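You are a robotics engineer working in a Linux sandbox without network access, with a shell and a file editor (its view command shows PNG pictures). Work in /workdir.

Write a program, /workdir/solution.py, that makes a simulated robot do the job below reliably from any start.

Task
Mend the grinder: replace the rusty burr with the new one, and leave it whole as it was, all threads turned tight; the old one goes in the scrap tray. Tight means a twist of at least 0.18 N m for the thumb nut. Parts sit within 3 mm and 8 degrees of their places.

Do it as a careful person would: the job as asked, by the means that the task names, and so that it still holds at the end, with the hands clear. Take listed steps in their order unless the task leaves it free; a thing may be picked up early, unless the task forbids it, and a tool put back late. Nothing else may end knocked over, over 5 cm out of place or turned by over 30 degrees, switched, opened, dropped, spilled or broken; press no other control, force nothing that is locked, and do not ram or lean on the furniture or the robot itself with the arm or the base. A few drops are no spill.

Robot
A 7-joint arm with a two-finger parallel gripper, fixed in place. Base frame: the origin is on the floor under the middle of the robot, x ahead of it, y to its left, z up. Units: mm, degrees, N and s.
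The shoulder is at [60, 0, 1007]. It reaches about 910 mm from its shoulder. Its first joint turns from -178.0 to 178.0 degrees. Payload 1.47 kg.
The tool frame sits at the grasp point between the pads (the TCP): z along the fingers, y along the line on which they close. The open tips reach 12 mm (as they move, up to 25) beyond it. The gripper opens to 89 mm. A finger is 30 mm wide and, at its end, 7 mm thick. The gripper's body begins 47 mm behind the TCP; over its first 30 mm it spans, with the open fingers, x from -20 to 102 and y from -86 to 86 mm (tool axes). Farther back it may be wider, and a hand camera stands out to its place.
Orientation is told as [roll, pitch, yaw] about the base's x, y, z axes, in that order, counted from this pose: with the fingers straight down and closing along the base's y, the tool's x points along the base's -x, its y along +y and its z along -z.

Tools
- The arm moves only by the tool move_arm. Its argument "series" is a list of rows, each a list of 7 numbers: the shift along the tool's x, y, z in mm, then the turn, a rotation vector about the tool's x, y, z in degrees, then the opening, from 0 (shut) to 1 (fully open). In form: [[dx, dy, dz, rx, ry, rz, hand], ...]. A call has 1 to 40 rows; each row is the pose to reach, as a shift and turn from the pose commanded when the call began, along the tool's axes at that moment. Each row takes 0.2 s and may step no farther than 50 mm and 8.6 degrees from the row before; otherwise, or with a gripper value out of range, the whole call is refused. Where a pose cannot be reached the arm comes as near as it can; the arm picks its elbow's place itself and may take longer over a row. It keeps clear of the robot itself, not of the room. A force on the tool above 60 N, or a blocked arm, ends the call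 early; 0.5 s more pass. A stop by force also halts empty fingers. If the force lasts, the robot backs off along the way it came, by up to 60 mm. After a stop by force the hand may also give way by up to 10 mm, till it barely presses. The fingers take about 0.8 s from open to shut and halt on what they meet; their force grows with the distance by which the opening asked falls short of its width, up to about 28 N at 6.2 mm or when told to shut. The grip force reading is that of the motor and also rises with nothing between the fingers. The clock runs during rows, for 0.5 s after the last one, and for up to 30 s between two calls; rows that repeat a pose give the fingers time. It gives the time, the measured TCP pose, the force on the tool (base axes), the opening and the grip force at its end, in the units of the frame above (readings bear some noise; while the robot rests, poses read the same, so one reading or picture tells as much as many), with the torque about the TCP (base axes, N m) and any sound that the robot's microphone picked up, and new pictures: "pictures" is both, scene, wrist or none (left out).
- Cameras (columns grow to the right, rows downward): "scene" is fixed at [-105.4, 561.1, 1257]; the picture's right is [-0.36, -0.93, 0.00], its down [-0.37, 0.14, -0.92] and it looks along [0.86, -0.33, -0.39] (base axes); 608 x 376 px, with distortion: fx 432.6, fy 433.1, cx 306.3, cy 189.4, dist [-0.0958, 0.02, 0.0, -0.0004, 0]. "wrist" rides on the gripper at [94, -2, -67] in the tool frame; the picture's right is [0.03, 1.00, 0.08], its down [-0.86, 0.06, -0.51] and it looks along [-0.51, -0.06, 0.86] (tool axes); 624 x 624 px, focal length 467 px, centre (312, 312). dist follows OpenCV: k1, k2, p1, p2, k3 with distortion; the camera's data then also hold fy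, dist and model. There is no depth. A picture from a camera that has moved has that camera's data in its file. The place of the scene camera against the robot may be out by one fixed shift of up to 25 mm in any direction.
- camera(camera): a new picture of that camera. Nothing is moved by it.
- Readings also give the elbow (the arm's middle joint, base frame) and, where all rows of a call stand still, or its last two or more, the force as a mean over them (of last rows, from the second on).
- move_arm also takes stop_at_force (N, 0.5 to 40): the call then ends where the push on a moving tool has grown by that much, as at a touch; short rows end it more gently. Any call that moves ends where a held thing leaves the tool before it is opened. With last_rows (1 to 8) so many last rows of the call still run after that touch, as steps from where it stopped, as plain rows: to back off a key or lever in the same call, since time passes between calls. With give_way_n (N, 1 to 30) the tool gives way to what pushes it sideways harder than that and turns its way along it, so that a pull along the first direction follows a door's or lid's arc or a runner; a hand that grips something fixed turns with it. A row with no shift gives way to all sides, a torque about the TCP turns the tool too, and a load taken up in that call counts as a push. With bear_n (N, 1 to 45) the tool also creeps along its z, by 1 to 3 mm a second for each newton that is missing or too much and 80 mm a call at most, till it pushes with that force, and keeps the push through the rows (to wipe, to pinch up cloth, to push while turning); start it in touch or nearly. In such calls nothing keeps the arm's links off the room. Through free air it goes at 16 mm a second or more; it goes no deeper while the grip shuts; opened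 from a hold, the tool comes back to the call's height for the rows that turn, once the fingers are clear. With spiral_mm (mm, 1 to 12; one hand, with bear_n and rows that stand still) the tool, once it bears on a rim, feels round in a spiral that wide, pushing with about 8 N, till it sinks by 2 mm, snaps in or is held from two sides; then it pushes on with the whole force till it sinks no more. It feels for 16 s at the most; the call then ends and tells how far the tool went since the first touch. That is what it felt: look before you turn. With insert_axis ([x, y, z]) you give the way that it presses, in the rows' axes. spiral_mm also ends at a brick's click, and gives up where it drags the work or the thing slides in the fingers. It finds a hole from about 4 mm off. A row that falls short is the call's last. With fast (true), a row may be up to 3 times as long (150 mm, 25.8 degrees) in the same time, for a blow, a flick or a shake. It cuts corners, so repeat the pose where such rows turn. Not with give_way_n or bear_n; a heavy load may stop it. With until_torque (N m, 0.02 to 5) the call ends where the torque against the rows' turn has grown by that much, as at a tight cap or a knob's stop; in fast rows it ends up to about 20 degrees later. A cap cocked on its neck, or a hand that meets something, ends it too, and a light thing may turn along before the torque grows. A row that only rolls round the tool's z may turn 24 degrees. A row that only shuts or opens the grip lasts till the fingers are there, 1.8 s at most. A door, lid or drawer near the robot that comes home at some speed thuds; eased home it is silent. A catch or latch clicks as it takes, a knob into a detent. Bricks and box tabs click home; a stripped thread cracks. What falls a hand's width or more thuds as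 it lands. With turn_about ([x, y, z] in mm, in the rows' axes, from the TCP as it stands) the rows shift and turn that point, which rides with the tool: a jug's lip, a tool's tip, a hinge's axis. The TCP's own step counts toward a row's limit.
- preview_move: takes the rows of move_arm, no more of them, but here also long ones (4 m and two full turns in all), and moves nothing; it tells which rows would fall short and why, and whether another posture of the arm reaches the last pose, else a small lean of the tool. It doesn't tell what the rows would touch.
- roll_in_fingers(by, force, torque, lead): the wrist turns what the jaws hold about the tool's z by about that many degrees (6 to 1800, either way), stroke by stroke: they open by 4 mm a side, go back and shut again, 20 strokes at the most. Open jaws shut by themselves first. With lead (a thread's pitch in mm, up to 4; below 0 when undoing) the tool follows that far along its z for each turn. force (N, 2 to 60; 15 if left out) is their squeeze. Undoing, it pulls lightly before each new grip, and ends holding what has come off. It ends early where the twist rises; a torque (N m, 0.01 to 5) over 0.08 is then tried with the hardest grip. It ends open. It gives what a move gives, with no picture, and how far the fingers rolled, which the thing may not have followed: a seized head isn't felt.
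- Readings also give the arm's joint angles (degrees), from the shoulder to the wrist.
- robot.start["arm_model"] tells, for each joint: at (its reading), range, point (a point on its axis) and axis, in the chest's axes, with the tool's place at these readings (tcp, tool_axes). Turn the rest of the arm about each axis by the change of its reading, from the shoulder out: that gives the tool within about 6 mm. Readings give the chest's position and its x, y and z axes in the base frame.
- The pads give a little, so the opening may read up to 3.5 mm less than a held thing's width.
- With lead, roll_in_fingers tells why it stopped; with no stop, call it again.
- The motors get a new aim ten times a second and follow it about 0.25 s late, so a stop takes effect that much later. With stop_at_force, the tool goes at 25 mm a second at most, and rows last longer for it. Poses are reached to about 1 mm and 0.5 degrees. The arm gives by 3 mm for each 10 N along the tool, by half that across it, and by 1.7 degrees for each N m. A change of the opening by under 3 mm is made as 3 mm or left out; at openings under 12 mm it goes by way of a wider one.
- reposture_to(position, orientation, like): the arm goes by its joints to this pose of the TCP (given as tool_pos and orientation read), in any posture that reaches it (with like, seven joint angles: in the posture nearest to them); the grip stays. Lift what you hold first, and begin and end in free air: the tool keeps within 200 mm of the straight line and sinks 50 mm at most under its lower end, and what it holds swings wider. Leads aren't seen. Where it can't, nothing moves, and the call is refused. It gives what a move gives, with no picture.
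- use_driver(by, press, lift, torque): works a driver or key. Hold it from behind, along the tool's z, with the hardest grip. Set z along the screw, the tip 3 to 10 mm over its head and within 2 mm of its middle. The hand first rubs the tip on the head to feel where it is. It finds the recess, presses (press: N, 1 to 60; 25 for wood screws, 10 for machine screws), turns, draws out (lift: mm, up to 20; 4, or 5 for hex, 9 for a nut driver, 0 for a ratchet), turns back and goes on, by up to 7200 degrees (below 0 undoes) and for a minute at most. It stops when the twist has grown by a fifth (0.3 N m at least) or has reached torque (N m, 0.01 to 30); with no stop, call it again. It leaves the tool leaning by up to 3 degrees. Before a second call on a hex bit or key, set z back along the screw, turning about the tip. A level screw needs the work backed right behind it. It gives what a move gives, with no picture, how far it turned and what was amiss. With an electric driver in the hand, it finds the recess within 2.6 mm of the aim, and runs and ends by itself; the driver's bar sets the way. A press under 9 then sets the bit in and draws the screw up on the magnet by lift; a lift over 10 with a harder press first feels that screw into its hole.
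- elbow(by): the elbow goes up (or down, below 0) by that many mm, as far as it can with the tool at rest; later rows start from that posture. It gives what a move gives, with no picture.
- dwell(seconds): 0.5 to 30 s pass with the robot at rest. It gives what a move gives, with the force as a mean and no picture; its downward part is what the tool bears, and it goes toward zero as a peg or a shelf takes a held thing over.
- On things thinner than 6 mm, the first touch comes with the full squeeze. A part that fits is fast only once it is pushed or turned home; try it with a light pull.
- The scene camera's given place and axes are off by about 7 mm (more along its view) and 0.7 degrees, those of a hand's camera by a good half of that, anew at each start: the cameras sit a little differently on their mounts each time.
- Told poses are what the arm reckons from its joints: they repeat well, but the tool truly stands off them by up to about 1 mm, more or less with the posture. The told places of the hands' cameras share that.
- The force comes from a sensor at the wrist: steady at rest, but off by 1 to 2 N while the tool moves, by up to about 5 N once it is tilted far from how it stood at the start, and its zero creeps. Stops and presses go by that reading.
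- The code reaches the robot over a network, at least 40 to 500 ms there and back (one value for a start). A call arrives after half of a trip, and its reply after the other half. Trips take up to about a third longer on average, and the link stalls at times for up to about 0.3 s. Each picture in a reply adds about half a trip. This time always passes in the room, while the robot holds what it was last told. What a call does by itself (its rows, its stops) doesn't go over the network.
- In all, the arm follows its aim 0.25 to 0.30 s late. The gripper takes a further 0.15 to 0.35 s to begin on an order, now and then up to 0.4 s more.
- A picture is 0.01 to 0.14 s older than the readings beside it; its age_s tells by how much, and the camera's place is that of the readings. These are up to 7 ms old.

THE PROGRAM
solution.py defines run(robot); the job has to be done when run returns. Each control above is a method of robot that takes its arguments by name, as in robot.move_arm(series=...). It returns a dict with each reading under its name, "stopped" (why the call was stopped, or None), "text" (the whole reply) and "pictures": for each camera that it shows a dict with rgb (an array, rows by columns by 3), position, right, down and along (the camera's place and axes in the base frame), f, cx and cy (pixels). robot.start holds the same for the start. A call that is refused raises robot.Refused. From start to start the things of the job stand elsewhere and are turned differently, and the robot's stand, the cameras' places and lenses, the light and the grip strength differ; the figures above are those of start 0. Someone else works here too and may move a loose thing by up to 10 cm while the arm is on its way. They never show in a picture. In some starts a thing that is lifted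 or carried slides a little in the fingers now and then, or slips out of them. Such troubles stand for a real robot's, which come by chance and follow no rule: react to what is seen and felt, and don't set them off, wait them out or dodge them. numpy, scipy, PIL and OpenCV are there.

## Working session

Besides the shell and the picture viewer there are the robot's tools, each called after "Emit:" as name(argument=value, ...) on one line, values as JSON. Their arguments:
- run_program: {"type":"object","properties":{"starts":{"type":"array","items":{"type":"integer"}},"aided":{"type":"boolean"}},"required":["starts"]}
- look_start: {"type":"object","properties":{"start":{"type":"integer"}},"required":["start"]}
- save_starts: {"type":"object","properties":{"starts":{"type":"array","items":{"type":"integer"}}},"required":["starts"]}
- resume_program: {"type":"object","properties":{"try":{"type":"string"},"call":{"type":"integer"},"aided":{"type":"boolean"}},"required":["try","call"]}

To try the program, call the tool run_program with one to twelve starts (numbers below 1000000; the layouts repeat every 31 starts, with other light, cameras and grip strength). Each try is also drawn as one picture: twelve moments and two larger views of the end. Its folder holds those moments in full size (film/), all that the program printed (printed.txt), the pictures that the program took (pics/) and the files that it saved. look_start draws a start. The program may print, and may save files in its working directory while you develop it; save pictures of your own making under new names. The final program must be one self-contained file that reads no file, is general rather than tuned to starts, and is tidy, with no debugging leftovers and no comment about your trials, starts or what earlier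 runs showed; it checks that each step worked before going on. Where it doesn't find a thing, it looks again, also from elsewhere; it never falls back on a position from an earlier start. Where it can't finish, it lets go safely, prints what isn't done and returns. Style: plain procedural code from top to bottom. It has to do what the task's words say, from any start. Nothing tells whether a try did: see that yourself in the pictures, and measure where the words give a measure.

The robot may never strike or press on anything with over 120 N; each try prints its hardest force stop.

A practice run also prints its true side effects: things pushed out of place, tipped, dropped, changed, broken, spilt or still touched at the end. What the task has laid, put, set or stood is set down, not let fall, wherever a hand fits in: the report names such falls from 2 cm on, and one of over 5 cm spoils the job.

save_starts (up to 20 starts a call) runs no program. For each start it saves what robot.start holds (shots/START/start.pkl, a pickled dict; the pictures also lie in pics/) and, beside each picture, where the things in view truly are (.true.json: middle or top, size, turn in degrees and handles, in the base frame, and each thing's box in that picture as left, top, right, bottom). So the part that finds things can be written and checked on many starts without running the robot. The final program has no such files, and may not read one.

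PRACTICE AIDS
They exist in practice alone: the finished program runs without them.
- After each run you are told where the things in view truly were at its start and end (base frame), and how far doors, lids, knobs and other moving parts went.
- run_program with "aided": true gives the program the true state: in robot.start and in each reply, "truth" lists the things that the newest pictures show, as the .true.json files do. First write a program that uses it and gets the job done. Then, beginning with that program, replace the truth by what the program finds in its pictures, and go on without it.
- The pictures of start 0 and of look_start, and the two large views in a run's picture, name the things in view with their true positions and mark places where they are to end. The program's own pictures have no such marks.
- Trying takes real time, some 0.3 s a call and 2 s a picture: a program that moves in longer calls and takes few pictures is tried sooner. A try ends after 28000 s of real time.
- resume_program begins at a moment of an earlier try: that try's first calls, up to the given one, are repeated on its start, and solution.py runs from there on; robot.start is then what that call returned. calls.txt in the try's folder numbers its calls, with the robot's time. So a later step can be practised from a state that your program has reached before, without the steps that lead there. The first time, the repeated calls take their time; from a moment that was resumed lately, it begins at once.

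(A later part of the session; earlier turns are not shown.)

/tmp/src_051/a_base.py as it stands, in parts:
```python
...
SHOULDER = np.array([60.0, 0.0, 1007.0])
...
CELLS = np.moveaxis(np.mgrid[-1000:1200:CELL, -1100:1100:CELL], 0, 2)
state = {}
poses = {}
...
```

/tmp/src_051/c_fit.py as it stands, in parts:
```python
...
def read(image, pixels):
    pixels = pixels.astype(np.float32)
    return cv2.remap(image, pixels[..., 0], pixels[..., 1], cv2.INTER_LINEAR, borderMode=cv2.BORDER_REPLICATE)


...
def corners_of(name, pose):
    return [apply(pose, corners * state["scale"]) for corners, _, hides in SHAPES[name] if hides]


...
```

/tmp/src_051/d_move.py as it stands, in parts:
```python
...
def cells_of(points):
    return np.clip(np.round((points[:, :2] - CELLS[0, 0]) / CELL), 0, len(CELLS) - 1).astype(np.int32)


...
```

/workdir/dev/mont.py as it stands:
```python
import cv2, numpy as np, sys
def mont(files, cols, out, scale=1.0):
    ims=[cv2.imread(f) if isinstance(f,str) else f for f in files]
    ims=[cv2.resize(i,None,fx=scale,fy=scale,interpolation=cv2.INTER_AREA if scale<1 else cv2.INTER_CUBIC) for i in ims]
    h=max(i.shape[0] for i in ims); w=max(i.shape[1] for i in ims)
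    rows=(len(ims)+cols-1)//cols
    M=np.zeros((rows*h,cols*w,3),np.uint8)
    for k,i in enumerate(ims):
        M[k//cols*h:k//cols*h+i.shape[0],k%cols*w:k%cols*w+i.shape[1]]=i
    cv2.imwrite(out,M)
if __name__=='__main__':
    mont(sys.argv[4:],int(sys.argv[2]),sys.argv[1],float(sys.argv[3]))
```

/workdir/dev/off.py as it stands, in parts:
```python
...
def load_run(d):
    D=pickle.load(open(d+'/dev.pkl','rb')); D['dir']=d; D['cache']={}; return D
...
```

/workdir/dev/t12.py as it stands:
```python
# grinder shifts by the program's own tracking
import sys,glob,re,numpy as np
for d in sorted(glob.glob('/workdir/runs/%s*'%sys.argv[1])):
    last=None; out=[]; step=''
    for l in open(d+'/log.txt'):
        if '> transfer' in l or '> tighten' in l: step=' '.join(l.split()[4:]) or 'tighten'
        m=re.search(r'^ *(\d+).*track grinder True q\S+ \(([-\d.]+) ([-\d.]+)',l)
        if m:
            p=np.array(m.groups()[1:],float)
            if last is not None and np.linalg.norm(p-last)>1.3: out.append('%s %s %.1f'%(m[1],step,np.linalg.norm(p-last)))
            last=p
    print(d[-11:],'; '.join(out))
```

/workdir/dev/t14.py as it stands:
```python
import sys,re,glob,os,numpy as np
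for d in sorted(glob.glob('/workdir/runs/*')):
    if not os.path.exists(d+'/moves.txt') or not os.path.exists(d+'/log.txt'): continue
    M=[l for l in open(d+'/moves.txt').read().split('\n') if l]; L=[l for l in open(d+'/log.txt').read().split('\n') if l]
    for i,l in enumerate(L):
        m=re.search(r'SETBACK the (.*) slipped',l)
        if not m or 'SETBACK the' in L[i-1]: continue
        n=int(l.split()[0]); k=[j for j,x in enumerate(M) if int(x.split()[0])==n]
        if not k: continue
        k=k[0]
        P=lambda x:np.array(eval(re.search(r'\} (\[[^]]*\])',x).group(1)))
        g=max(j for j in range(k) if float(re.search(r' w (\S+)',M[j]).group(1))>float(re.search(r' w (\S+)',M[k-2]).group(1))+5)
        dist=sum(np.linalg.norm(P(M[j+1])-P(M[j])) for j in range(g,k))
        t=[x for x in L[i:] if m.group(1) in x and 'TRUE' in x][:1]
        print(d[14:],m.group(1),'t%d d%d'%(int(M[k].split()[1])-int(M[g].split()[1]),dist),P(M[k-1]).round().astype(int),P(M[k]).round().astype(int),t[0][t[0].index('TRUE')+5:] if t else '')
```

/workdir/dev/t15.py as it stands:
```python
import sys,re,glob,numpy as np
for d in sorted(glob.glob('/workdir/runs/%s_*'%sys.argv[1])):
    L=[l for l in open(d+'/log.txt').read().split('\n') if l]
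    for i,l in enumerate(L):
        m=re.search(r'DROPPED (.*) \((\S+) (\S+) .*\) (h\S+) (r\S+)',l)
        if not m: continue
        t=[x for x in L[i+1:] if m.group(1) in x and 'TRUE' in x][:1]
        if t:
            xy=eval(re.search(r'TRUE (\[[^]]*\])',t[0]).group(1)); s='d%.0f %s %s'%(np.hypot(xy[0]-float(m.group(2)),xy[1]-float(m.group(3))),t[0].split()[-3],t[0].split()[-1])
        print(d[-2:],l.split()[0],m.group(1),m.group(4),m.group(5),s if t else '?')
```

```bash
cd /workdir && grep -n "transfer new burr" runs/051_start77/log.txt; awk '/transfer new burr/{f=1} f' runs/051_start77/log.txt | cut -c1-190 | head -90
```

```text
92:207   397  > transfer new burr shaft
207   397  > transfer new burr shaft
209   401    track new burr True q0.78 (433.2 314.5 741.3 y4.0 t0.0) TRUE [433.0, 315.0] z740.0 y-179.0 t0
214   410    check_lie new burr (433.2 314.5 741.3 y4.0 t0.0) top 0 up 0.77 tipped 0.64 TRUE [433.0, 315.0] z740.0 y-179.0 t0
220   421    feel False tool-target [-0.4  0.9 -0.3] F [0.0, -0.4, -0.1]
221   423    feel True tool-target [-0.2 -0.4  1.6] F [0.1, -0.4, 0.1]
223   426    grasp new burr w 34.3 q0.85 hold [-13.4   0.3  26.2] [ -0.  -44.8   0. ] TRUE [433.0, 314.0] z740.0 y-179.0 t0
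224   427    feel False tool-target [ 0.3 -0.4 -1.1] F [-0.2, -0.4, -1.2]
224   427    > thread_on
225   431      SETBACK the new burr slipped out of the fingers
225   431    > free_the_hand
227   434    > search new burr
229   438      spot new burr False  TRUE [254.0, 146.0] z-12.0 y117.0 t114
231   441      spot new burr False  TRUE [254.0, 146.0] z-12.0 y117.0 t114
233   444      spot new burr False  TRUE [254.0, 146.0] z-12.0 y117.0 t114
235   447      spot new burr False  TRUE [254.0, 146.0] z-12.0 y117.0 t114
237   450      spot new burr False  TRUE [254.0, 146.0] z-12.0 y117.0 t114
239   453      spot new burr False  TRUE [254.0, 146.0] z-12.0 y117.0 t114
241   455      spot new burr False  TRUE [254.0, 146.0] z-12.0 y117.0 t114
243   460      spot new burr False  TRUE [254.0, 146.0] z-12.0 y117.0 t114
245   462      spot new burr False  TRUE [254.0, 146.0] z-12.0 y117.0 t114
247   465      spot new burr False  TRUE [254.0, 146.0] z-12.0 y117.0 t114
249   469      spot new burr False  TRUE [254.0, 146.0] z-12.0 y117.0 t114
251   471      spot new burr False  TRUE [254.0, 146.0] z-12.0 y117.0 t114
253   474      spot new burr False  TRUE [254.0, 146.0] z-12.0 y117.0 t114
255   479      spot new burr False  TRUE [254.0, 146.0] z-12.0 y117.0 t114
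257   483      spot new burr True (-133.0 -691.6 765.5 y-95.0 t179.3) TRUE [254.0, 146.0] z-12.0 y117.0 t114
259   488      spot new burr True (-97.5 -732.0 760.9 y149.8 t114.8) TRUE [254.0, 146.0] z-12.0 y117.0 t114
261   490    track new burr False q0.23 (-97.5 -732.0 760.9 y149.8 t114.8) TRUE [254.0, 146.0] z-12.0 y117.0 t114
261   490    spot new burr True (-137.6 -690.7 741.3 y-10.4 t0.0) TRUE [254.0, 146.0] z-12.0 y117.0 t114
263   493    track new burr False q0.20 (-137.6 -690.7 741.3 y-10.4 t0.0) TRUE [254.0, 146.0] z-12.0 y117.0 t114
263   493    spot new burr True (-85.0 -735.7 759.9 y-12.7 t104.2) TRUE [254.0, 146.0] z-12.0 y117.0 t114
265   496    track new burr False q0.21 (-85.0 -735.7 759.9 y-12.7 t104.2) TRUE [254.0, 146.0] z-12.0 y117.0 t114
265   496    spot new burr True (-137.9 -690.5 741.3 y-47.6 t0.0) TRUE [254.0, 146.0] z-12.0 y117.0 t114
265   496    > free_the_hand
267   498    > search new burr
269   501      spot new burr True (-184.9 -654.1 760.8 y-61.8 t114.5) TRUE [254.0, 146.0] z-12.0 y117.0 t114
271   504      spot new burr True (-138.4 -690.4 765.7 y-177.5 t177.7) TRUE [254.0, 146.0] z-12.0 y117.0 t114
273   507    track new burr False q0.19 (-138.4 -690.4 765.7 y-177.5 t177.7) TRUE [254.0, 146.0] z-12.0 y117.0 t114
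273   507    spot new burr True (-84.6 -735.1 759.9 y-17.5 t104.4) TRUE [254.0, 146.0] z-12.0 y117.0 t114
275   510    track new burr False q0.25 (-84.6 -735.1 759.9 y-17.5 t104.4) TRUE [254.0, 146.0] z-12.0 y117.0 t114
275   510    spot new burr True (-137.8 -690.7 741.3 y21.1 t0.0) TRUE [254.0, 146.0] z-12.0 y117.0 t114
277   513    track new burr False q0.25 (-137.8 -690.7 741.3 y21.1 t0.0) TRUE [254.0, 146.0] z-12.0 y117.0 t114
277   513    spot new burr True (-84.9 -735.7 759.9 y-26.6 t104.0) TRUE [254.0, 146.0] z-12.0 y117.0 t114
277   513    > free_the_hand
279   515    > search new burr
281   518      spot new burr True (-88.7 -734.4 761.0 y150.9 t115.3) TRUE [254.0, 146.0] z-12.0 y117.0 t114
283   521      spot new burr True (-190.8 -646.5 760.3 y147.4 t111.5) TRUE [254.0, 146.0] z-12.0 y117.0 t114
285   524      spot new burr True (-180.1 -654.2 760.5 y-52.4 t113.7) TRUE [254.0, 146.0] z-12.0 y117.0 t114
287   528      spot new burr True (-138.0 -690.1 765.6 y121.5 t178.6) TRUE [254.0, 146.0] z-12.0 y117.0 t114
289   531    track new burr False q0.16 (-138.0 -690.1 765.6 y121.5 t178.6) TRUE [254.0, 146.0] z-12.0 y117.0 t114
289   531    spot new burr True (-84.9 -735.4 759.9 y-19.7 t104.2) TRUE [254.0, 146.0] z-12.0 y117.0 t114
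291   534    track new burr False q0.18 (-84.9 -735.4 759.9 y-19.7 t104.2) TRUE [254.0, 146.0] z-12.0 y117.0 t114
291   534    spot new burr True (-137.2 -690.4 741.3 y-22.7 t0.0) TRUE [254.0, 146.0] z-12.0 y117.0 t114
293   537    track new burr False q0.22 (-137.2 -690.4 741.3 y-22.7 t0.0) TRUE [254.0, 146.0] z-12.0 y117.0 t114
293   537    spot new burr True (-178.1 -648.6 760.3 y-34.7 t112.8) TRUE [254.0, 146.0] z-12.0 y117.0 t114
293   537    > free_the_hand
295   539    > search new burr
297   542      spot new burr True (-191.5 -635.2 760.8 y56.4 t114.5) TRUE [254.0, 146.0] z-12.0 y117.0 t114
299   545      spot new burr True (-100.1 -733.8 760.9 y170.7 t114.9) TRUE [254.0, 146.0] z-12.0 y117.0 t114
301   549      spot new burr True (-183.5 -653.5 761.2 y-63.8 t115.9) TRUE [254.0, 146.0] z-12.0 y117.0 t114
303   552      spot new burr True (-137.0 -690.3 765.6 y178.8 t178.3) TRUE [254.0, 146.0] z-12.0 y117.0 t114
305   555    track new burr False q0.07 (-137.0 -690.3 765.6 y178.8 t178.3) TRUE [254.0, 146.0] z-12.0 y117.0 t114
305   555    spot new burr False  TRUE [254.0, 146.0] z-12.0 y117.0 t114
305   555    > search new burr
307   559      spot new burr True (-185.2 -654.2 760.7 y-63.4 t114.3) TRUE [254.0, 146.0] z-12.0 y117.0 t114
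309   562      spot new burr True (-127.2 -681.2 760.0 y48.7 t105.2) TRUE [254.0, 146.0] z-12.0 y117.0 t114
311   565    track new burr False q0.32 (-127.2 -681.2 760.0 y48.7 t105.2) TRUE [254.0, 146.0] z-12.0 y117.0 t114
311   565    spot new burr True (-97.5 -730.4 760.3 y151.9 t112.9) TRUE [254.0, 146.0] z-12.0 y117.0 t114
313   568    track new burr False q0.29 (-97.5 -730.4 760.3 y151.9 t112.9) TRUE [254.0, 146.0] z-12.0 y117.0 t114
313   568    spot new burr True (-137.5 -690.8 741.3 y-11.8 t0.0) TRUE [254.0, 146.0] z-12.0 y117.0 t114
313   568    > free_the_hand
315   570    > search new burr
317   574      spot new burr True (-87.9 -731.7 761.0 y127.6 t115.2) TRUE [254.0, 146.0] z-12.0 y117.0 t114
319   577      spot new burr True (-135.0 -693.3 765.5 y-124.4 t179.2) TRUE [254.0, 146.0] z-12.0 y117.0 t114
321   580    track new burr False q0.10 (-135.0 -693.3 765.5 y-124.4 t179.2) TRUE [254.0, 146.0] z-12.0 y117.0 t114
321   580    spot new burr False  TRUE [254.0, 146.0] z-12.0 y117.0 t114
321   580    > search new burr
323   584      spot new burr True (-90.2 -743.6 760.8 y-149.5 t114.5) TRUE [254.0, 146.0] z-12.0 y117.0 t114
325   587      spot new burr True (-127.1 -687.7 760.1 y43.1 t106.8) TRUE [254.0, 146.0] z-12.0 y117.0 t114
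327   590    track new burr False q0.24 (-127.1 -687.7 760.1 y43.1 t106.8) TRUE [254.0, 146.0] z-12.0 y117.0 t114
327   590    spot new burr False  TRUE [254.0, 146.0] z-12.0 y117.0 t114
327   590    > search new burr
329   593      spot new burr True (-183.8 -646.5 760.7 y2.5 t114.2) TRUE [254.0, 146.0] z-12.0 y117.0 t114
331   597      spot new burr True (-137.7 -690.3 765.5 y-1.3 t179.1) TRUE [254.0, 146.0] z-12.0 y117.0 t114
333   600    track new burr False q0.09 (-137.7 -690.3 765.5 y-1.3 t179.1) TRUE [254.0, 146.0] z-12.0 y117.0 t114
333   600    spot new burr True (-183.8 -653.6 760.8 y-66.5 t114.7) TRUE [254.0, 146.0] z-12.0 y117.0 t114
333   600    > free_the_hand
335   602    > search new burr
337   606      spot new burr True (-194.0 -636.2 760.5 y83.8 t113.7) TRUE [254.0, 146.0] z-12.0 y117.0 t114
339   609      spot new burr True (-198.0 -643.5 761.6 y-135.0 t117.1) TRUE [254.0, 146.0] z-12.0 y117.0 t114
```

View /workdir/runs/051_start77/film.png

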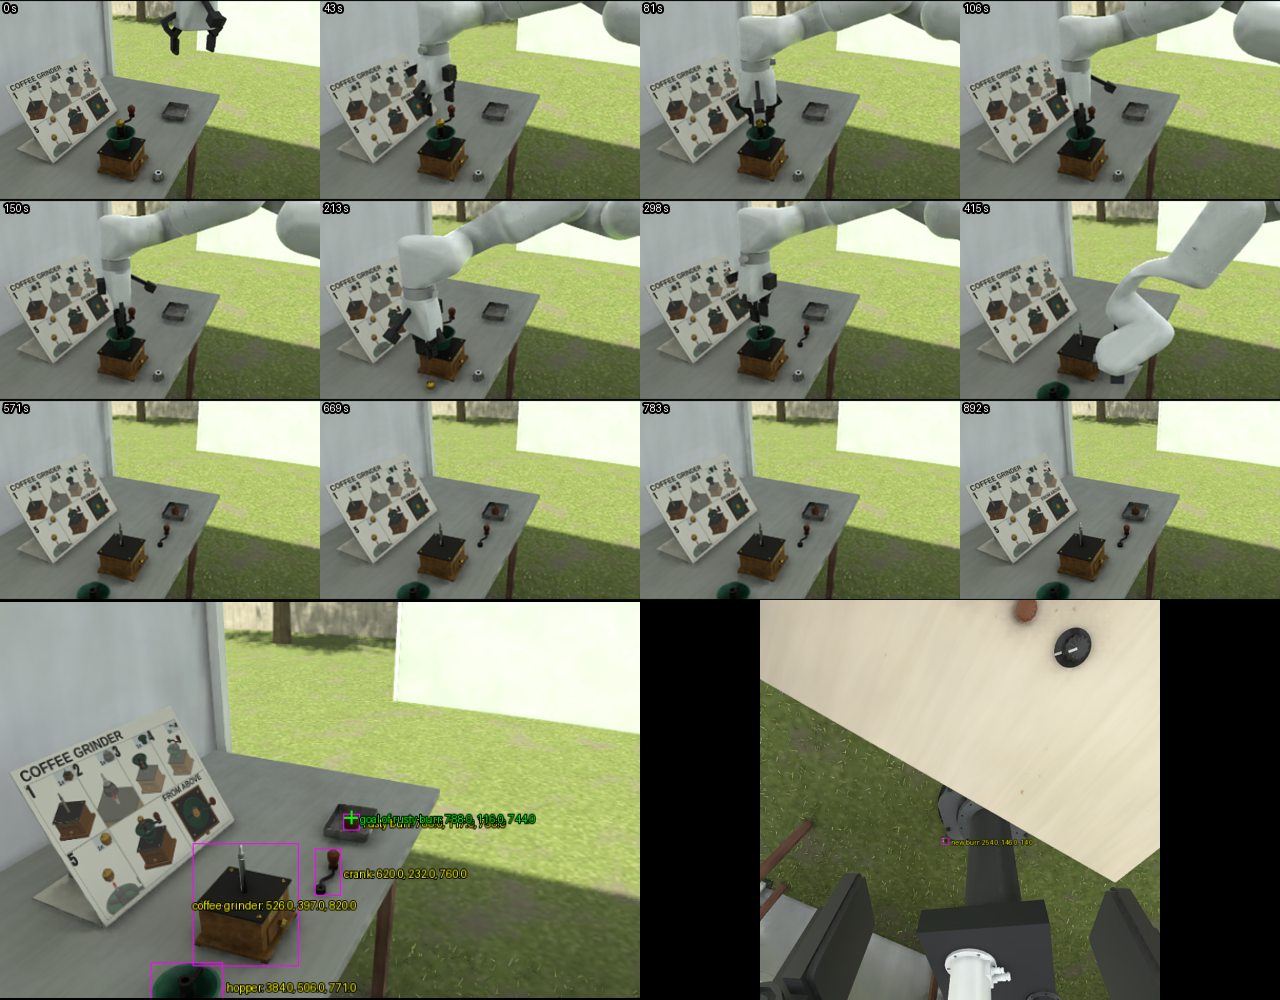

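```bash
cd /workdir && sed -n '222,228p' runs/051_start77/moves.txt | cut -c1-330; grep -n -i "force on\|blocked" runs/051_start77/moves.txt | cut -c1-260; python3 dev/t14.py | tail -32; cat dev/vv.py; cat dev/off.py
```

```text
222   425 move_arm 2 {} [423.5, 317.6, 768.6] [0.0, 44.8, 160.0] F [-0.2, -0.5, 2.3] T [-0.01, 0.0, 0.01] w 34.3 J [60, 23, -5, 130, -76, 42, 141] 
223   426 move_arm 1 {'pictures': 'wrist'} [423.5, 317.6, 768.6] [0.0, 44.8, 160.1] F [-0.5, -0.5, 3.0] T [0.05, -0.03, 0.0] w 34.3 J [60, 23, -5, 130, -76, 43, 141] 
224   427 move_arm 5 {'stop_at_force': 8} [423.8, 317.2, 779.5] [0.0, 44.7, 160.1] F [-0.2, -0.4, -1.2] T [0.03, -0.06, 0.03] w 34.3 J [59, 22, -5, 130, -74, 43, 139] 
225   431 move_arm 20 {} [476.2, 364.5, 940.4] [0.0, 44.7, 160.4] F [-0.4, -0.5, -0.2] T [0.04, -0.06, 0.05] w 0.0 J [57, 12, -2, 116, -56, 54, 110] stopped in row 16: the held thing left the tool; the commanded pose is now the measured one
226   433 move_arm 2 {} [476.1, 364.5, 940.1] [0.0, 44.6, 160.4] F [-0.1, -0.4, -0.1] T [0.04, -0.02, 0.04] w 29.9 J [57, 12, -2, 116, -56, 54, 110] 
227   434 move_arm 3 {} [476.5, 364.1, 976.7] [0.0, 44.6, 160.4] F [-0.2, -0.5, -0.1] T [0.06, -0.03, 0.04] w 29.9 J [56, 8, -2, 115, -54, 57, 106] 
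228   437 move_arm 12 {} [453.3, 325.7, 1060.2] [3.7, 29.1, -140.1] F [-0.2, -0.5, -0.2] T [0.07, -0.04, 0.03] w 88.9 J [55, -14, -13, 127, -12, 38, 10] 
44: 44    79 move_arm 9 {'stop_at_force': 4} [528.2, 400.4, 915.0] [-0.1, 0.2, -7.5] F [-0.4, -0.6, -0.2] T [0.02, 0.02, 0.01] w 23.7 J [31, 32, 12, 83, -7, 66, -128] stopped in row 7: the force on the tool changed by as much as was asked; the commanded pose n
54: 54    95 move_arm 9 {'stop_at_force': 4} [527.4, 400.4, 915.7] [0.2, -0.3, -7.1] F [-0.1, -0.5, -0.1] T [0.01, 0.03, 0.01] w 22.4 J [31, 31, 12, 84, -7, 66, -128] stopped in row 6: the force on the tool changed by as much as was asked; the commanded pose n
64: 64   110 move_arm 9 {'stop_at_force': 4} [527.4, 400.5, 916.6] [0.0, 0.1, -7.8] F [-0.4, -0.1, -0.2] T [-0.02, -0.01, 0.0] w 22.4 J [30, 32, 13, 83, -8, 66, -127] stopped in row 6: the force on the tool changed by as much as was asked; the commanded pose n
72: 72   125 move_arm 9 {'stop_at_force': 4} [527.8, 400.5, 917.4] [0.0, -0.1, -7.5] F [-0.2, -0.4, -0.4] T [0.02, 0.02, 0.01] w 22.4 J [30, 31, 14, 83, -8, 66, -127] stopped in row 7: the force on the tool changed by as much as was asked; the commanded pose n
82: 82   141 move_arm 9 {'stop_at_force': 4} [527.2, 400.3, 917.2] [0.0, -0.1, -7.5] F [-0.5, -0.4, -0.3] T [0.0, 0.0, 0.01] w 22.4 J [29, 32, 16, 83, -9, 66, -127] stopped in row 7: the force on the tool changed by as much as was asked; the commanded pose now
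90: 90   155 move_arm 9 {'stop_at_force': 4} [527.0, 400.4, 918.6] [0.4, -0.2, -7.7] F [-0.7, -0.1, -0.5] T [-0.02, -0.08, 0.0] w 22.4 J [28, 31, 17, 84, -9, 66, -126] stopped in row 7: the force on the tool changed by as much as was asked; the commanded pose 
98: 98   169 move_arm 9 {'stop_at_force': 4} [527.3, 400.2, 918.8] [0.2, -0.2, -7.4] F [-0.2, -0.4, -0.4] T [-0.02, -0.05, 0.0] w 22.4 J [27, 32, 18, 83, -10, 66, -126] stopped in row 7: the force on the tool changed by as much as was asked; the commanded pose
134:134   236 move_arm 20 {'stop_at_force': 3.5} [248.1, 571.8, 769.5] [0.4, 0.1, -63.0] F [0.0, -0.2, 0.2] T [0.03, 0.02, 0.01] w 22.4 J [51, 42, 25, 94, -23, 48, -31] stopped in row 13: the force on the tool changed by as much as was asked; the commanded pos
156:156   281 move_arm 20 {'stop_at_force': 3.5} [584.5, 258.7, 767.3] [0.5, 7.2, 142.8] F [0.1, -0.4, 0.5] T [0.07, 0.04, 0.01] w 16.9 J [47, 38, -21, 103, 9, 39, 60] stopped in row 11: the force on the tool changed by as much as was asked; the commanded pose
176:176   326 move_arm 20 {'stop_at_force': 3.5} [382.8, 505.5, 815.7] [-0.6, 0.3, -137.6] F [-0.3, -0.3, -1.8] T [0.05, -0.04, 0.0] w 20.0 J [47, 35, 12, 95, -8, 50, 20] stopped in row 13: the force on the tool changed by as much as was asked; the commanded p
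193:193   361 move_arm 8 {'stop_at_force': 3} [518.2, 403.5, 842.1] [-0.2, 45.1, 160.6] F [-0.1, -0.4, 0.6] T [0.04, 0.01, 0.04] w 44.7 J [77, 33, -29, 107, -48, 39, 111] stopped in row 8: the force on the tool changed by as much as was asked; the commanded po
201:201   388 move_arm 20 {'stop_at_force': 3.5} [782.1, 124.2, 772.3] [-0.3, 45.3, 129.2] F [0.0, 0.0, 0.2] T [-0.04, -0.03, 0.0] w 34.3 J [37, 63, -29, 70, -28, 41, 96] stopped in row 14: the force on the tool changed by as much as was asked; the commanded p
221:221   423 move_arm 8 {'stop_at_force': 3} [423.8, 317.4, 767.9] [0.0, 44.7, 160.1] F [0.1, -0.4, 0.1] T [0.05, 0.0, 0.04] w 44.7 J [60, 23, -5, 130, -76, 42, 141] stopped in row 7: the force on the tool changed by as much as was asked; the commanded pose n
350:350   627 move_arm 5 {'stop_at_force': 8} [-192.1, -642.5, 777.3] [-0.3, 0.0, 60.3] F [2.5, -1.4, -0.4] T [0.03, 0.04, 0.19] w 27.6 J [-102, 59, -18, 60, 18, 63, 0] stopped in row 4: the force on the tool changed by as much as was asked; the commanded pose
352:352   629 move_arm 20 {} [-191.0, -641.1, 778.5] [0.4, 1.1, 60.9] F [-0.4, -4.9, -2.3] T [0.12, 0.27, 0.05] w 27.6 J [-100, 58, -18, 64, 17, 60, 0] stopped in row 5: the force on the tool passed its limit at 65 N (the readings are from after the stop); the
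354:354   632 move_arm 20 {} [-189.4, -637.9, 780.5] [0.8, 1.6, 61.7] F [1.9, 1.2, 1.2] T [0.26, -0.12, 0.35] w 27.6 J [-100, 56, -19, 66, 17, 59, -1] stopped in row 5: the force on the tool passed its limit at 67 N (the readings are from after the stop); the 
356:356   634 move_arm 20 {} [-186.3, -632.3, 784.5] [1.1, 1.4, 62.8] F [6.6, 10.6, 5.0] T [0.51, 0.35, 0.1] w 27.6 J [-99, 54, -19, 68, 17, 59, -2] stopped in row 5: the force on the tool passed its limit at 68 N (the readings are from after the stop); the co
358:358   637 move_arm 20 {} [-185.5, -630.8, 785.1] [1.4, 2.5, 63.3] F [-0.6, -5.1, -5.2] T [0.11, 0.22, 0.03] w 27.3 J [-98, 53, -19, 71, 16, 56, -2] stopped in row 5: the force on the tool passed its limit at 63 N (the readings are from after the stop); the
360:360   640 move_arm 20 {} [-185.0, -629.0, 791.4] [1.7, 3.2, 63.9] F [0.1, -0.5, 1.1] T [0.05, 0.01, 0.0] w 0.0 J [-98, 52, -20, 73, 16, 55, -3] stopped in row 4: the force on the tool passed its limit at 69 N (the readings are from after the stop); the com
457:457   804 move_arm 5 {'stop_at_force': 8} [-76.1, -738.4, 775.2] [3.5, -20.6, -177.3] F [-2.7, -18.2, -0.4] T [-0.07, 0.04, -0.01] w 28.1 J [-91, 74, -12, 35, -9, 65, -94] stopped in row 3: the force on the tool changed by as much as was asked; the command
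458:458   805 move_arm 1 {'stop_at_force': 8} [-76.1, -738.3, 775.2] [3.7, -20.6, -177.3] F [-2.1, -14.3, -0.7] T [-0.31, 0.05, 0.05] w 28.1 J [-91, 74, -12, 36, -9, 65, -94] stopped in row 1: the force on the tool changed by as much as was asked; the commande
459:459   806 move_arm 40 {'stop_at_force': 4} [-76.1, -738.4, 775.2] [3.7, -20.5, -177.2] F [0.5, -1.0, 2.0] T [0.35, 0.04, -0.09] w 28.1 J [-91, 74, -12, 36, -9, 65, -94] stopped in row 2: the force on the tool changed by as much as was asked; the commanded 
050_start59 hopper t11 d277 [ 498  314 1002] [ 498  314 1002] [533.0, 368.0] z719.0 y4.0 t68
050_start59 crank t8 d82 [337 558 833] [338 558 833] [293.0, 575.0] z744.0 y-9.0 t83
050_start59 crank t10 d209 [372 432 832] [372 432 832] [381.0, 432.0] z743.0 y-30.0 t87
050_start59 crank t6 d132 [246 528 786] [341 455 794] [338.0, 471.0] z747.0 y-21.0 t0
050_start60 hopper t15 d321 [ 439  482 1016] [ 439  482 1017] [364.0, 519.0] z716.0 y63.0 t94
050_start61 thumb nut t13 d144 [432 481 944] [432 482 945] [223.0, 579.0] z731.0 y-112.0 t90
050_start61 hopper t14 d177 [479 481 995] [479 481 995] [422.0, 531.0] z711.0 y-13.0 t68
050_start62 thumb nut t17 d367 [416 528 812] [416 528 812] [424.0, 466.0] z737.0 y-172.0 t90
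050_start62 hopper t14 d118 [ 601  416 1007] [ 601  416 1007] [605.0, 416.0] z826.0 y-74.0 t40
050_start63 thumb nut t13 d185 [703 231 964] [703 231 964] [828.0, 49.0] z740.0 y-30.0 t90
050_start63 hopper t17 d459 [370 377 879] [370 377 879] [366.0, 455.0] z723.0 y-92.0 t68
050_start63 hopper t8 d60 [376 401 844] [376 401 844] [389.0, 399.0] z745.0 y-128.0 t0
050_start64 crank t12 d330 [297 627 929] [297 627 929] [213.0, 615.0] z728.0 y-106.0 t83
050_start64 new burr t6 d16 [299 604 774] [300 604 774] [311.0, 611.0] z731.0 y-88.0 t0
050_start64 hopper t8 d117 [395 495 909] [395 495 909] [432.0, 385.0] z704.0 y-102.0 t68
050_start64 crank t7 d54 [195 652 773] [195 651 773] [229.0, 645.0] z731.0 y-19.0 t0
050_start65 crank t15 d490 [426 522 802] [426 522 802] [428.0, 528.0] z731.0 y-5.0 t0
050_start65 hopper t20 d707 [327 636 842] [327 636 842] [254.0, 653.0] z711.0 y-10.0 t68
050_start65 hopper t7 d18 [449 429 826] [449 429 826] [463.0, 434.0] z731.0 y46.0 t0
050_start65 hopper t10 d350 [612 342 985] [612 342 984] [580.0, 220.0] z694.0 y-130.0 t100
050_start66 thumb nut t13 d174 [363 485 946] [363 486 946] [359.0, 436.0] z733.0 y123.0 t90
050_start66 new burr t7 d133 [484 564 788] [484 565 894] [489.0, 565.0] z738.0 y-125.0 t0
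050_start66 crank t8 d43 [287 577 802] [287 577 802] [304.0, 572.0] z735.0 y-71.0 t83
050_start66 crank t12 d419 [448 403 943] [448 403 943] [491.0, 77.0] z-6.0 y-32.0 t87
051_start67 crank t7 d82 [262 607 783] [263 607 854] [238.0, 600.0] z745.0 y-136.0 t0
051_start67 crank t7 d77 [268 629 784] [275 628 849] [260.0, 628.0] z745.0 y-126.0 t0
051_start68 thumb nut t7 d98 [521 220 788] [521 220 873] [521.0, 221.0] z748.0 y-26.0 t0
051_start76 thumb nut t17 d324 [363 511 798] [282 557 800] [312.0, 507.0] z730.0 y156.0 t135
051_start76 thumb nut t6 d213 [310 492 777] [310 492 977] [403.0, 472.0] z734.0 y164.0 t90
051_start77 thumb nut t12 d196 [528 400 936] [426 462 804] [439.0, 456.0] z740.0 y-34.0 t0
051_start77 new burr t8 d187 [424 317 780] [476 364 940] [254.0, 146.0] z-12.0 y117.0 t114
051_start77 new burr t16 d25 [-186 -631  785] [-185 -629  791] [254.0, 146.0] z-12.0 y117.0 t114
exec(open('/workdir/dev/off.py').read())
reset(); ims=[]
for a in sys.argv[1:]:
    if '_start' in a: D=load_run('/workdir/runs/'+a); continue
    v=view_at(D,int(a)); im=draw(v,{},hide=False); im=cv2.resize(im[60:560,62:562],(380,380),interpolation=cv2.INTER_AREA); cv2.putText(im,a,(3,14),0,0.5,(0,255,255)); ims.append(im)
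mont(ims,4,'/tmp/m.png')
import glob, pickle, sys, time
for _f in sorted(glob.glob('/workdir/src/*.py')): exec(compile(open(_f).read(),_f,'exec'))
sys.path.insert(0,'/workdir/dev')
from mont import mont
np.set_printoptions(precision=2,suppress=True,linewidth=170)
def toolof(r): return frame(r['tool_pos'],Rotation.from_euler('xyz',r['orientation'],degrees=True).as_matrix()@np.diag([-1.,1,-1]))
def reset():
    state.clear(); poses.clear(); state.update(grey=np.array([130.,130,130]),mount=np.eye(4),scale=1.0,calibrated=False,held=None,paper=np.float32(0),yaws={},bare=np.zeros(CELLS.shape[:2],bool))
def views_of(d):
    L=pickle.load(open(d+'/log.pkl','rb'))
    return [make_view(r['cam'],toolof(r),r['gripper_width']) for r in L],L
def tscale(T):
    g=T['coffee grinder']; return sum(g['size'])/(134+142+173)*0.95/0.9386
def draw(view,items,others=None,z=1,crop=None,hide=True):
    im=(np.clip(view['colour']/1.7,0,1)**0.75*255).astype(np.uint8)[:,:,::-1].copy()
    im=cv2.resize(im,None,fx=z,fy=z,interpolation=cv2.INTER_CUBIC)
    m=hidden_by(view,others or {})
    allp=[]
    for n,p in items.items():
        for cue,pts,sp,no in outline(view,n,p,m):
            allp.append(sp)
            for q in sp:
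                x,y=((q+0.5)*z).astype(int); im[y,x]=(255,0,255); im[y,x-1]=(255,0,255)
    if hide:
        cs,_=cv2.findContours(cv2.resize(m,None,fx=z,fy=z,interpolation=cv2.INTER_NEAREST),cv2.RETR_LIST,cv2.CHAIN_APPROX_NONE); cv2.drawContours(im,cs,-1,(255,255,0))
    if crop and allp:
        a=np.vstack(allp); c=(a.min(0)+a.max(0))/2*z
        im=cv2.getRectSubPix(im,(crop,crop),(float(int(c[0]))+.5,float(int(c[1]))+.5))
    return im
import os
def load_run(d):
    D=pickle.load(open(d+'/dev.pkl','rb')); D['dir']=d; D['cache']={}; return D
def view_at(D,n):
    for i,(k,pic,tool,width,grey) in enumerate(D['views']):
        if k==n:
            if i not in D['cache']:
                state['grey']=grey.copy(); pic=dict(pic); pic['rgb']=cv2.imread([f for f in sorted(glob.glob(D['dir']+'/pics/*_wrist.png'),key=lambda f:int(os.path.basename(f).split('_')[0])) if '/000_' not in f][i-len(D['views'])])[:,:,::-1]
                D['cache'][i]=make_view(pic,tool,width); D['cache'][i]['id']=i
            return D['cache'][i]
def best_fit(D,n,name):
    F=[f for f in D['fits'] if f[0]==n and f[1]==name]; f=max(F,key=lambda f:f[5])
    state.update(mount=f[6],scale=f[7],calibrated=True); return f
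def show_fit(D,n,name,z=2,crop=380):
    f=best_fit(D,n,name); im=draw(view_at(D,n),{name:f[4]},f[8],z=z,crop=crop)
    cv2.putText(im,'%d %s %.2f'%(n,name,f[5]),(3,14),0,0.5,(0,255,255)); return im
def rechart(D):
    n,_,blob=D['snaps'][0]; st,ps=pickle.loads(blob); state.update(st); poses.clear(); poses.update(ps)
    l=[l for l in open(D['dir']+'/log.txt') if 'calibrate True' in l][0]; n=int(l.split()[0])
    ns=[v[0] for v in D['views'] if v[0]<=n][:-3]
    chart([view_at(D,k) for k in ns])
```

```bash
cd /workdir && awk '/transfer hopper shaft/{f=1} f' runs/051_start72/log.txt | grep -i "hopper\|transfer" | cut -c1-170; awk '/transfer hopper shaft/{f=1} f' runs/051_start73/log.txt | grep -i "hopper\|transfer" | cut -c1-170; python3 dev/t12.py 051
```

```text
217   423  > transfer hopper shaft
219   427    track hopper True q0.89 (307.5 545.2 746.9 y67.9 t0.0) TRUE [308.0, 545.0] z746.0 y-113.0 t0
229   444    grasp hopper w 21.1 q0.77 hold [-1.1 -0.1 79.8] [0.2 0.1 0. ] TRUE [308.0, 545.0] z746.0 y-113.0 t0
253   498    track hopper True q0.85 (585.3 356.7 827.7 y73.3 t0.0) TRUE [585.0, 357.0] z828.0 y-107.0 t0
253   498  > transfer crank shaft
277   544  > transfer thumb nut shaft
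413   770    track hopper True q0.80 (585.9 357.8 827.7 y66.0 t0.0) TRUE [586.0, 358.0] z828.0 y-107.0 t0
419   777  END {'grinder': '(586.3 357.3 746.9 y66.9 t0.0)', 'thumb nut': '(586.3 357.4 904.7 y0.8 t0.0)', 'crank': '(586.3 357.3 895.0 y-114.5 t0.6)', 'hopper': '(586.0 
226   487  > transfer hopper shaft
228   491    track hopper True q0.92 (620.4 283.7 737.1 y129.7 t0.0) TRUE [621.0, 284.0] z735.0 y-51.0 t0
238   510    grasp hopper w 20.8 q0.89 hold [-0.3 -0.  77.8] [-0.1 -0.  -0. ] TRUE [621.0, 284.0] z735.0 y-51.0 t0
254   552    track hopper True q0.84 (429.6 344.4 814.3 y135.8 t0.0) TRUE [429.0, 344.0] z813.0 y-44.0 t0
254   552  > transfer crank shaft
276   603  > transfer thumb nut shaft
419   881    track hopper True q0.84 (429.3 344.3 814.2 y136.0 t0.0) TRUE [429.0, 344.0] z813.0 y-45.0 t0
425   890  END {'grinder': '(429.6 344.6 737.1 y41.1 t0.0)', 'thumb nut': '(429.7 344.5 887.4 y3.5 t0.0)', 'crank': '(429.6 344.6 877.5 y-51.4 t0.2)', 'hopper': '(429.3 3
051_start67 
051_start68 
051_start69 
051_start70 
051_start71 241 new burr shaft 1.8
051_start72 253 hopper shaft 1.9
051_start73 
051_start74 
051_start75 
051_start76 
051_start77 
051_start78 43 thumb nut bench 1.3; 71 thumb nut bench 1.4
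```

```bash
cd /workdir && sed -n '229,253p' runs/051_start72/moves.txt | dev/c 170; sed -n '238,254p' runs/051_start73/moves.txt | dev/c 170; for d in runs/047_* runs/051_* runs/036_*; do echo -n "$d "; awk '/transfer hopper shaft/{f=1} /transfer crank shaft/{f=0} f' $d/log.txt | awk '/feel/{n++} /track grinder/{g=$0} /track hopper/{h=$0} END{split(g,a," "); split(h,b," "); print n, a[10], b[10], a[16], b[16]}'; done
```

```text
229   444 1 pic [308.0,545.3,826.7] [0.2,-0.1,-129.3] F [0.6,0.2,0.1] T [-0.04,0.01,-0.02] w 21.1 J [64,34,2,94,-2,52,16] 
230   445 5 {'sf': 12} [307.0,545.4,838.8] [0.3,-0.1,-129.3] F [0.1,0.3,-1.6] T [-0.06,-0.01,-0.02] w 21.1 J [66,32,0,94,0,54,15] 
231   450 20  [452.0,446.4,917.7] [0.2,0.1,-130.3] F [0.0,0.4,-1.4] T [-0.07,-0.02,-0.02] w 21.1 J [51,26,-3,90,1,64,-2] 
232   455 20  [587.2,354.9,965.7] [0.2,-0.3,-130.3] F [0.2,0.3,-1.3] T [-0.05,0.01,-0.01] w 21.1 J [39,35,-7,69,4,77,-18] 
233   456 2  [585.3,355.4,1012.2] [-0.2,-0.1,-129.7] F [0.2,0.7,-1.5] T [-0.1,0.0,-0.02] w 21.1 J [38,35,-7,61,4,84,-18] 
234   456 1 pic [585.3,355.4,1012.5] [-0.2,-0.1,-129.8] F [0.3,0.3,-1.2] T [-0.06,0.02,-0.02] w 21.1 J [38,35,-7,61,4,84,-18] 
235   458 1  [586.5,355.2,1006.1] [0.6,-0.2,-130.3] F [0.1,0.3,-1.4] T [-0.05,0.0,-0.01] w 21.1 J [38,35,-7,62,3,83,-17] 
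236   458 1  [586.7,356.0,1004.0] [0.2,0.2,-130.3] F [0.0,0.5,-1.8] T [-0.09,-0.02,-0.02] w 21.1 J [38,34,-7,63,4,82,-18] 
237   459 1  [585.6,354.9,1005.1] [-0.2,-0.1,-129.7] F [0.1,0.5,-1.6] T [-0.08,-0.01,-0.02] w 21.1 J [38,35,-7,63,4,83,-18] 
238   468 40 {'sf': 3.5} [586.4,355.6,944.0] [0.1,-0.4,-130.2] F [0.3,0.3,-1.4] T [-0.05,0.01,-0.02] w 21.1 J [38,35,-6,72,4,73,-18] 
239   471 28 {'sf': 3.5} [586.3,354.9,932.2] [0.1,-0.5,-130.2] F [-0.4,-0.1,-1.6] T [-0.07,0.01,-0.02] w 20.8 J [38,35,-6,74,4,72,-18] stopped in row 12: the force on the
240   476 22 {'sf': 10} [586.3,354.9,930.2] [0.5,-0.3,-130.3] F [-1.1,-0.3,-1.6] T [-0.1,-0.01,-0.02] w 20.8 J [38,35,-6,74,3,71,-17] 
241   479 18 {'sf': 3.5} [585.9,355.0,921.2] [0.3,0.1,-130.3] F [-0.1,-0.6,-1.3] T [-0.03,0.0,-0.01] w 20.8 J [38,35,-6,76,3,69,-18] stopped in row 10: the force on the t
242   479 1  [586.4,354.8,922.1] [0.2,-0.1,-130.3] F [-1.5,-0.7,-1.8] T [-0.12,0.07,-0.02] w 20.8 J [38,35,-6,76,3,70,-18] 
243   480 1  [586.3,354.7,923.2] [0.3,-0.1,-130.3] F [-1.5,-1.6,-2.1] T [-0.13,0.04,-0.01] w 20.8 J [38,35,-6,76,3,70,-18] 
244   481 1  [585.8,355.3,923.9] [0.4,-0.1,-130.1] F [-0.2,-2.7,-2.1] T [-0.13,-0.05,-0.01] w 20.8 J [38,35,-6,76,3,70,-18] 
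245   482 1  [585.7,355.2,923.9] [0.4,0.1,-130.1] F [-0.7,-3.2,-0.9] T [-0.17,-0.02,-0.01] w 20.8 J [38,35,-6,76,3,69,-18] 
246   483 1  [586.1,355.8,922.9] [-0.1,0.0,-130.3] F [-0.2,-3.6,-0.9] T [-0.15,0.0,-0.01] w 20.8 J [38,35,-6,75,4,70,-18] 
247   485 14 {'sf': 3.5} [586.1,356.4,916.2] [0.0,0.2,-130.3] F [0.4,-2.2,-1.4] T [-0.12,-0.02,-0.01] w 20.8 J [38,35,-6,76,4,68,-18] stopped in row 8: the force on the t
248   490 22 {'sf': 10} [585.4,356.7,913.7] [0.0,-0.1,-130.0] F [1.8,-1.5,-1.8] T [-0.12,-0.08,-0.01] w 20.8 J [38,36,-6,76,3,68,-18] 
249   492 7 {'sf': 9} [585.4,356.9,908.6] [0.1,0.1,-130.1] F [-0.1,-3.3,3.1] T [-0.04,0.02,0.0] w 20.8 J [38,36,-6,77,3,67,-18] 
250   494 2  [585.4,356.9,908.6] [0.1,0.0,-130.0] F [0.1,0.4,0.0] T [-0.06,-0.01,-0.02] w 30.4 J [38,36,-6,77,3,68,-18] 
251   496 4  [584.8,357.3,953.0] [0.1,0.0,-130.1] F [0.0,0.4,0.0] T [-0.07,-0.02,-0.02] w 30.4 J [38,34,-5,72,3,74,-17] 
252   497 1  [585.4,354.4,981.7] [0.1,0.0,-130.4] F [0.1,0.2,0.0] T [-0.03,-0.01,-0.02] w 88.8 J [37,34,-5,68,3,78,-17] 
253   498 1 pic [585.4,354.5,981.6] [0.1,0.0,-130.4] F [0.0,0.3,0.2] T [-0.04,-0.02,-0.01] w 88.8 J [37,34,-5,68,3,78,-17] 
238   510 1 pic [620.3,283.6,813.9] [-0.1,0.0,-153.1] F [0.3,-0.8,0.7] T [0.02,-0.05,0.0] w 20.8 J [26,40,1,86,0,54,0] 
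239   512 5 {'sf': 12} [620.2,283.8,826.2] [-0.1,0.0,-153.1] F [-0.3,-0.2,-1.5] T [0.03,-0.07,0.0] w 20.8 J [26,39,1,85,0,56,0] 
240   517 20  [491.4,325.3,990.4] [-0.1,-0.1,-153.1] F [-0.2,-0.2,-1.6] T [0.05,-0.05,0.01] w 20.8 J [33,13,5,97,-1,70,11] 
241   520 9  [429.9,344.3,947.6] [0.0,-0.1,-151.6] F [0.2,-0.1,-1.1] T [0.02,0.01,0.0] w 20.8 J [36,8,8,111,-1,62,15] 
242   521 2  [429.4,344.9,992.7] [-0.1,0.0,-151.7] F [0.1,-0.1,-1.6] T [0.02,0.0,-0.01] w 20.8 J [35,6,8,106,-1,68,15] 
243   522 1 pic [429.4,345.1,992.5] [-0.1,0.1,-151.7] F [0.1,-0.1,-1.6] T [0.03,-0.01,0.0] w 20.8 J [35,6,8,106,-1,68,15] 
244   524 1  [430.5,344.7,983.5] [-0.1,0.1,-151.7] F [-0.3,-0.2,-1.3] T [0.04,-0.06,0.01] w 20.8 J [35,6,8,107,-1,67,15] 
245   525 1  [429.3,344.8,984.2] [-0.1,0.1,-151.7] F [-0.1,-0.2,-1.4] T [0.04,-0.04,0.01] w 20.8 J [35,6,8,107,-1,67,15] 
246   526 1  [430.4,344.7,984.5] [-0.1,0.1,-151.7] F [-0.2,-0.6,-1.2] T [0.09,-0.05,0.0] w 20.8 J [35,6,8,107,-1,67,15] 
247   535 40 {'sf': 3.5} [429.9,344.4,923.0] [-0.1,0.1,-151.7] F [-0.2,-0.2,-1.5] T [0.02,-0.05,0.0] w 20.8 J [35,9,8,113,-1,58,16] 
248   538 25 {'sf': 3.5} [430.0,344.6,914.7] [-0.1,0.0,-151.7] F [-0.3,-0.5,-1.7] T [0.07,-0.07,0.0] w 20.8 J [35,10,8,114,-2,56,16] stopped in row 10: the force on the t
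249   543 22 {'sf': 10} [430.6,344.4,913.1] [-0.1,-0.2,-151.7] F [-0.3,-0.2,-1.4] T [0.03,-0.05,0.0] w 20.4 J [35,10,8,114,-2,56,16] 
250   547 17 {'sf': 3.5} [429.9,344.5,892.5] [-0.1,-0.1,-151.7] F [0.1,0.2,-1.6] T [0.06,-0.06,-0.01] w 20.4 J [35,12,8,116,-2,53,16] stopped in row 16: the force on the 
251   548 2  [429.9,344.6,892.7] [-0.1,-0.1,-151.7] F [-0.1,-0.3,1.0] T [0.04,-0.04,-0.01] w 30.0 J [35,12,8,116,-2,53,16] 
252   550 4  [429.0,345.0,938.2] [-0.2,-0.1,-151.7] F [0.0,-0.3,0.7] T [0.05,-0.02,-0.01] w 30.0 J [35,8,9,112,-1,60,16] 
253   551 1  [429.5,345.0,961.2] [0.1,0.0,-151.8] F [-0.1,-0.3,0.7] T [0.04,-0.03,0.0] w 88.8 J [35,7,9,109,-1,64,16] 
254   552 1 pic [429.6,345.0,961.2] [0.1,0.1,-151.9] F [-0.1,-0.3,0.7] T [0.04,-0.03,0.0] w 88.8 J [35,7,9,109,-1,64,16] 
runs/047_start43 4 y13.1 y13.1 y13.0 y13.0
runs/047_start44 5 y28.5 y119.5 y-61.0 y-60.0
runs/047_start45     
runs/047_start46 7 y51.5 y141.5 y-38.0 y-38.0
runs/047_start47 4 y-22.5 y156.9 y-22.0 y-23.0
runs/047_start48 10  y-81.1  y-20.0
runs/047_start49 4 y-0.0 y0.0 y0.0 y0.0
runs/047_start50 5 y48.3 y137.8 y-42.0 y-42.0
runs/047_start51 7 y4.9 y5.4 y5.0 y5.0
runs/047_start52 5 y84.2 y173.5 y-6.0 y-6.0
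runs/047_start53 4 y53.2 y143.5 y-37.0 y-36.0
runs/047_start54 5 y68.6 y68.9 y-112.0 y-112.0
runs/051_start67 8 y46.9 y47.7 y-133.0 y-133.0
runs/051_start68 4 y45.9 y135.6 y-44.0 y-44.0
runs/051_start69 4 y49.5 y139.1 y-41.0 y-41.0
runs/051_start70 7 y50.5 y51.2 y-130.0 y-129.0
runs/051_start71 4 y31.9 y121.9 y-58.0 y-58.0
runs/051_start72 7 y67.1 y73.3 y-113.0 y-107.0
runs/051_start73 5 y41.2 y135.8 y-49.0 y-44.0
runs/051_start74 5 y13.1 y11.9 y13.0 y12.0
runs/051_start75 7 y28.1 y117.8 y-61.0 y-61.0
runs/051_start76 8 y14.1 y14.5 y14.0 y15.0
runs/051_start77     
runs/051_start78 4 y68.7 y158.7 y-21.0 y-21.0
runs/036_start31 4 y17.3 y106.6 y-73.0 y-73.0
runs/036_start32 7 y-0.8 y88.8 y-91.0 y-92.0
runs/036_start33 9 y-6.2 y83.6 y-96.0 y-96.0
runs/036_start34 10 y-15.8 y163.9 y-15.0 y-15.0
runs/036_start35 5 y37.8 y128.0 y-52.0 y-52.0
runs/036_start36 4 y46.6 y46.7 y-133.0 y-133.0
runs/036_start37 5 y45.7 y135.6 y-44.0 y-44.0
runs/036_start38 5 y49.1 y136.7 y-41.0 y-43.0
runs/036_start39 4 y50.5 y50.6 y-130.0 y-129.0
runs/036_start40 4 y31.8 y122.3 y-58.0 y-57.0
runs/036_start41 11 y66.4 y65.9 y-114.0 y-114.0
runs/036_start42 4 y40.8 y130.3 y-49.0 y-49.0
```

```bash
cd /workdir && python3 dev/t14.py | grep -v "^050" | cut -c1-130; ls runs/051_start77/ runs/051_start77/film | head -30
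```

```text
014_start13 thumb nut t16 d179 [454 575 951] [381 434 950] [394.0, 448.0] z739.0 y89.0 t0
021_start5 crank t6 d117 [547 408 787] [547 407 890] [546.0, 411.0] z742.0 y-134.0 t87
024_start19 new burr t7 d176 [420 579 784] [420 579 949] [405.0, 533.0] z746.0 y21.0 t0
024_start19 crank t6 d98 [341 508 786] [340 507 872] [360.0, 530.0] z746.0 y58.0 t0
024_start20 hopper t6 d95 [521 383 824] [520 382 908] [525.0, 379.0] z738.0 y22.0 t0
025_start19 thumb nut t18 d352 [655 326 963] [655 325 838] [636.0, 183.0] z741.0 y-21.0 t90
025_start19 new burr t7 d178 [311 426 784] [311 426 951] [255.0, 450.0] z746.0 y179.0 t180
025_start27 crank t12 d398 [ 25 600 934] [ 27 600 793] [-11.0, 594.0] z732.0 y24.0 t83
025_start27 crank t5 d51 [ 16 627 778] [ 15 626 817] [-37.0, 600.0] z708.0 y87.0 t104
026_start19 thumb nut t9 d140 [652 337 908] [646 330 908] [660.0, 329.0] z741.0 y-87.0 t90
026_start19 thumb nut t7 d179 [660 329 785] [658 328 952] [552.0, 369.0] z741.0 y159.0 t90
036_start39 thumb nut t11 d481 [419 445 790] [418 443 884] [400.0, 391.0] z732.0 y100.0 t135
047_start45 new burr t9 d365 [339 464 951] [463 443 952] [-28.0, 400.0] z-14.0 y-133.0 t114
047_start48 hopper t14 d371 [419 462 849] [418 462 848] [416.0, 400.0] z696.0 y-20.0 t68
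047_start53 thumb nut t7 d140 [491 222 775] [441 340 786] [444.0, 326.0] z728.0 y-152.0 t90
051_start67 crank t7 d82 [262 607 783] [263 607 854] [238.0, 600.0] z745.0 y-136.0 t0
051_start67 crank t7 d77 [268 629 784] [275 628 849] [260.0, 628.0] z745.0 y-126.0 t0
051_start68 thumb nut t7 d98 [521 220 788] [521 220 873] [521.0, 221.0] z748.0 y-26.0 t0
051_start76 thumb nut t17 d324 [363 511 798] [282 557 800] [312.0, 507.0] z730.0 y156.0 t135
051_start76 thumb nut t6 d213 [310 492 777] [310 492 977] [403.0, 472.0] z734.0 y164.0 t90
051_start77 thumb nut t12 d196 [528 400 936] [426 462 804] [439.0, 456.0] z740.0 y-34.0 t0
051_start77 new burr t8 d187 [424 317 780] [476 364 940] [254.0, 146.0] z-12.0 y117.0 t114
051_start77 new burr t16 d25 [-186 -631  785] [-185 -629  791] [254.0, 146.0] z-12.0 y117.0 t114
runs/051_start77/:
calls.txt
dev.pkl
film
film.png
log.txt
moves.txt
pics
printed.txt
solution.py

runs/051_start77/film:
00_0s.png
01_43s.png
02_81s.png
03_106s.png
04_150s.png
05_213s.png
06_298s.png
07_415s.png
08_571s.png
09_669s.png
10_783s.png
11_892s.png
```

```bash
cd /workdir && python3 dev/t15.py 050 | sort -k3,4 | column -t
```

```text
bash: column: command not found
```

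```bash
cd /workdir && cat > /tmp/t.py <<'E'
exec(open('/workdir/dev/off.py').read())
ims=[]
for s in range(67,79):
    D=load_run('/workdir/runs/051_start%d'%s)
    n,_,blob=D['snaps'][4]; st,ps=pickle.loads(blob); state.update(st); poses.clear(); poses.update(ps)
    im=np.zeros((*CELLS.shape[:2],3),np.uint8); im[state['bare']]=(110,110,110); im[state['paper']>0]=(230,230,230)
    for name,c in (('grinder',(30,90,160)),('hopper',(0,160,0)),('crank',(0,0,200)),('thumb nut',(0,220,255)),('new burr',(255,120,0)),('tray',(200,0,200))):
        for co in corners_of(name,poses[name]): cv2.fillConvexPoly(im,cv2.convexHull(cells_of(co)[:,::-1].copy()),c)
    a=cells_of(np.array([[-50.,-250],[1050,950]])); cv2.circle(im,tuple(int(x) for x in cells_of(SHOULDER[None])[0][::-1]),5,(255,255,0),-1)
    im=im[a[0,0]:a[1,0],a[0,1]:a[1,1]][::-1,::-1].copy(); im=cv2.resize(im,(320,293),interpolation=cv2.INTER_AREA); cv2.putText(im,str(s),(3,14),0,0.5,(0,255,255)); ims.append(im)
mont(ims,4,'/tmp/m.png')
E
python3 /tmp/t.py
```

```text
(no output)
```

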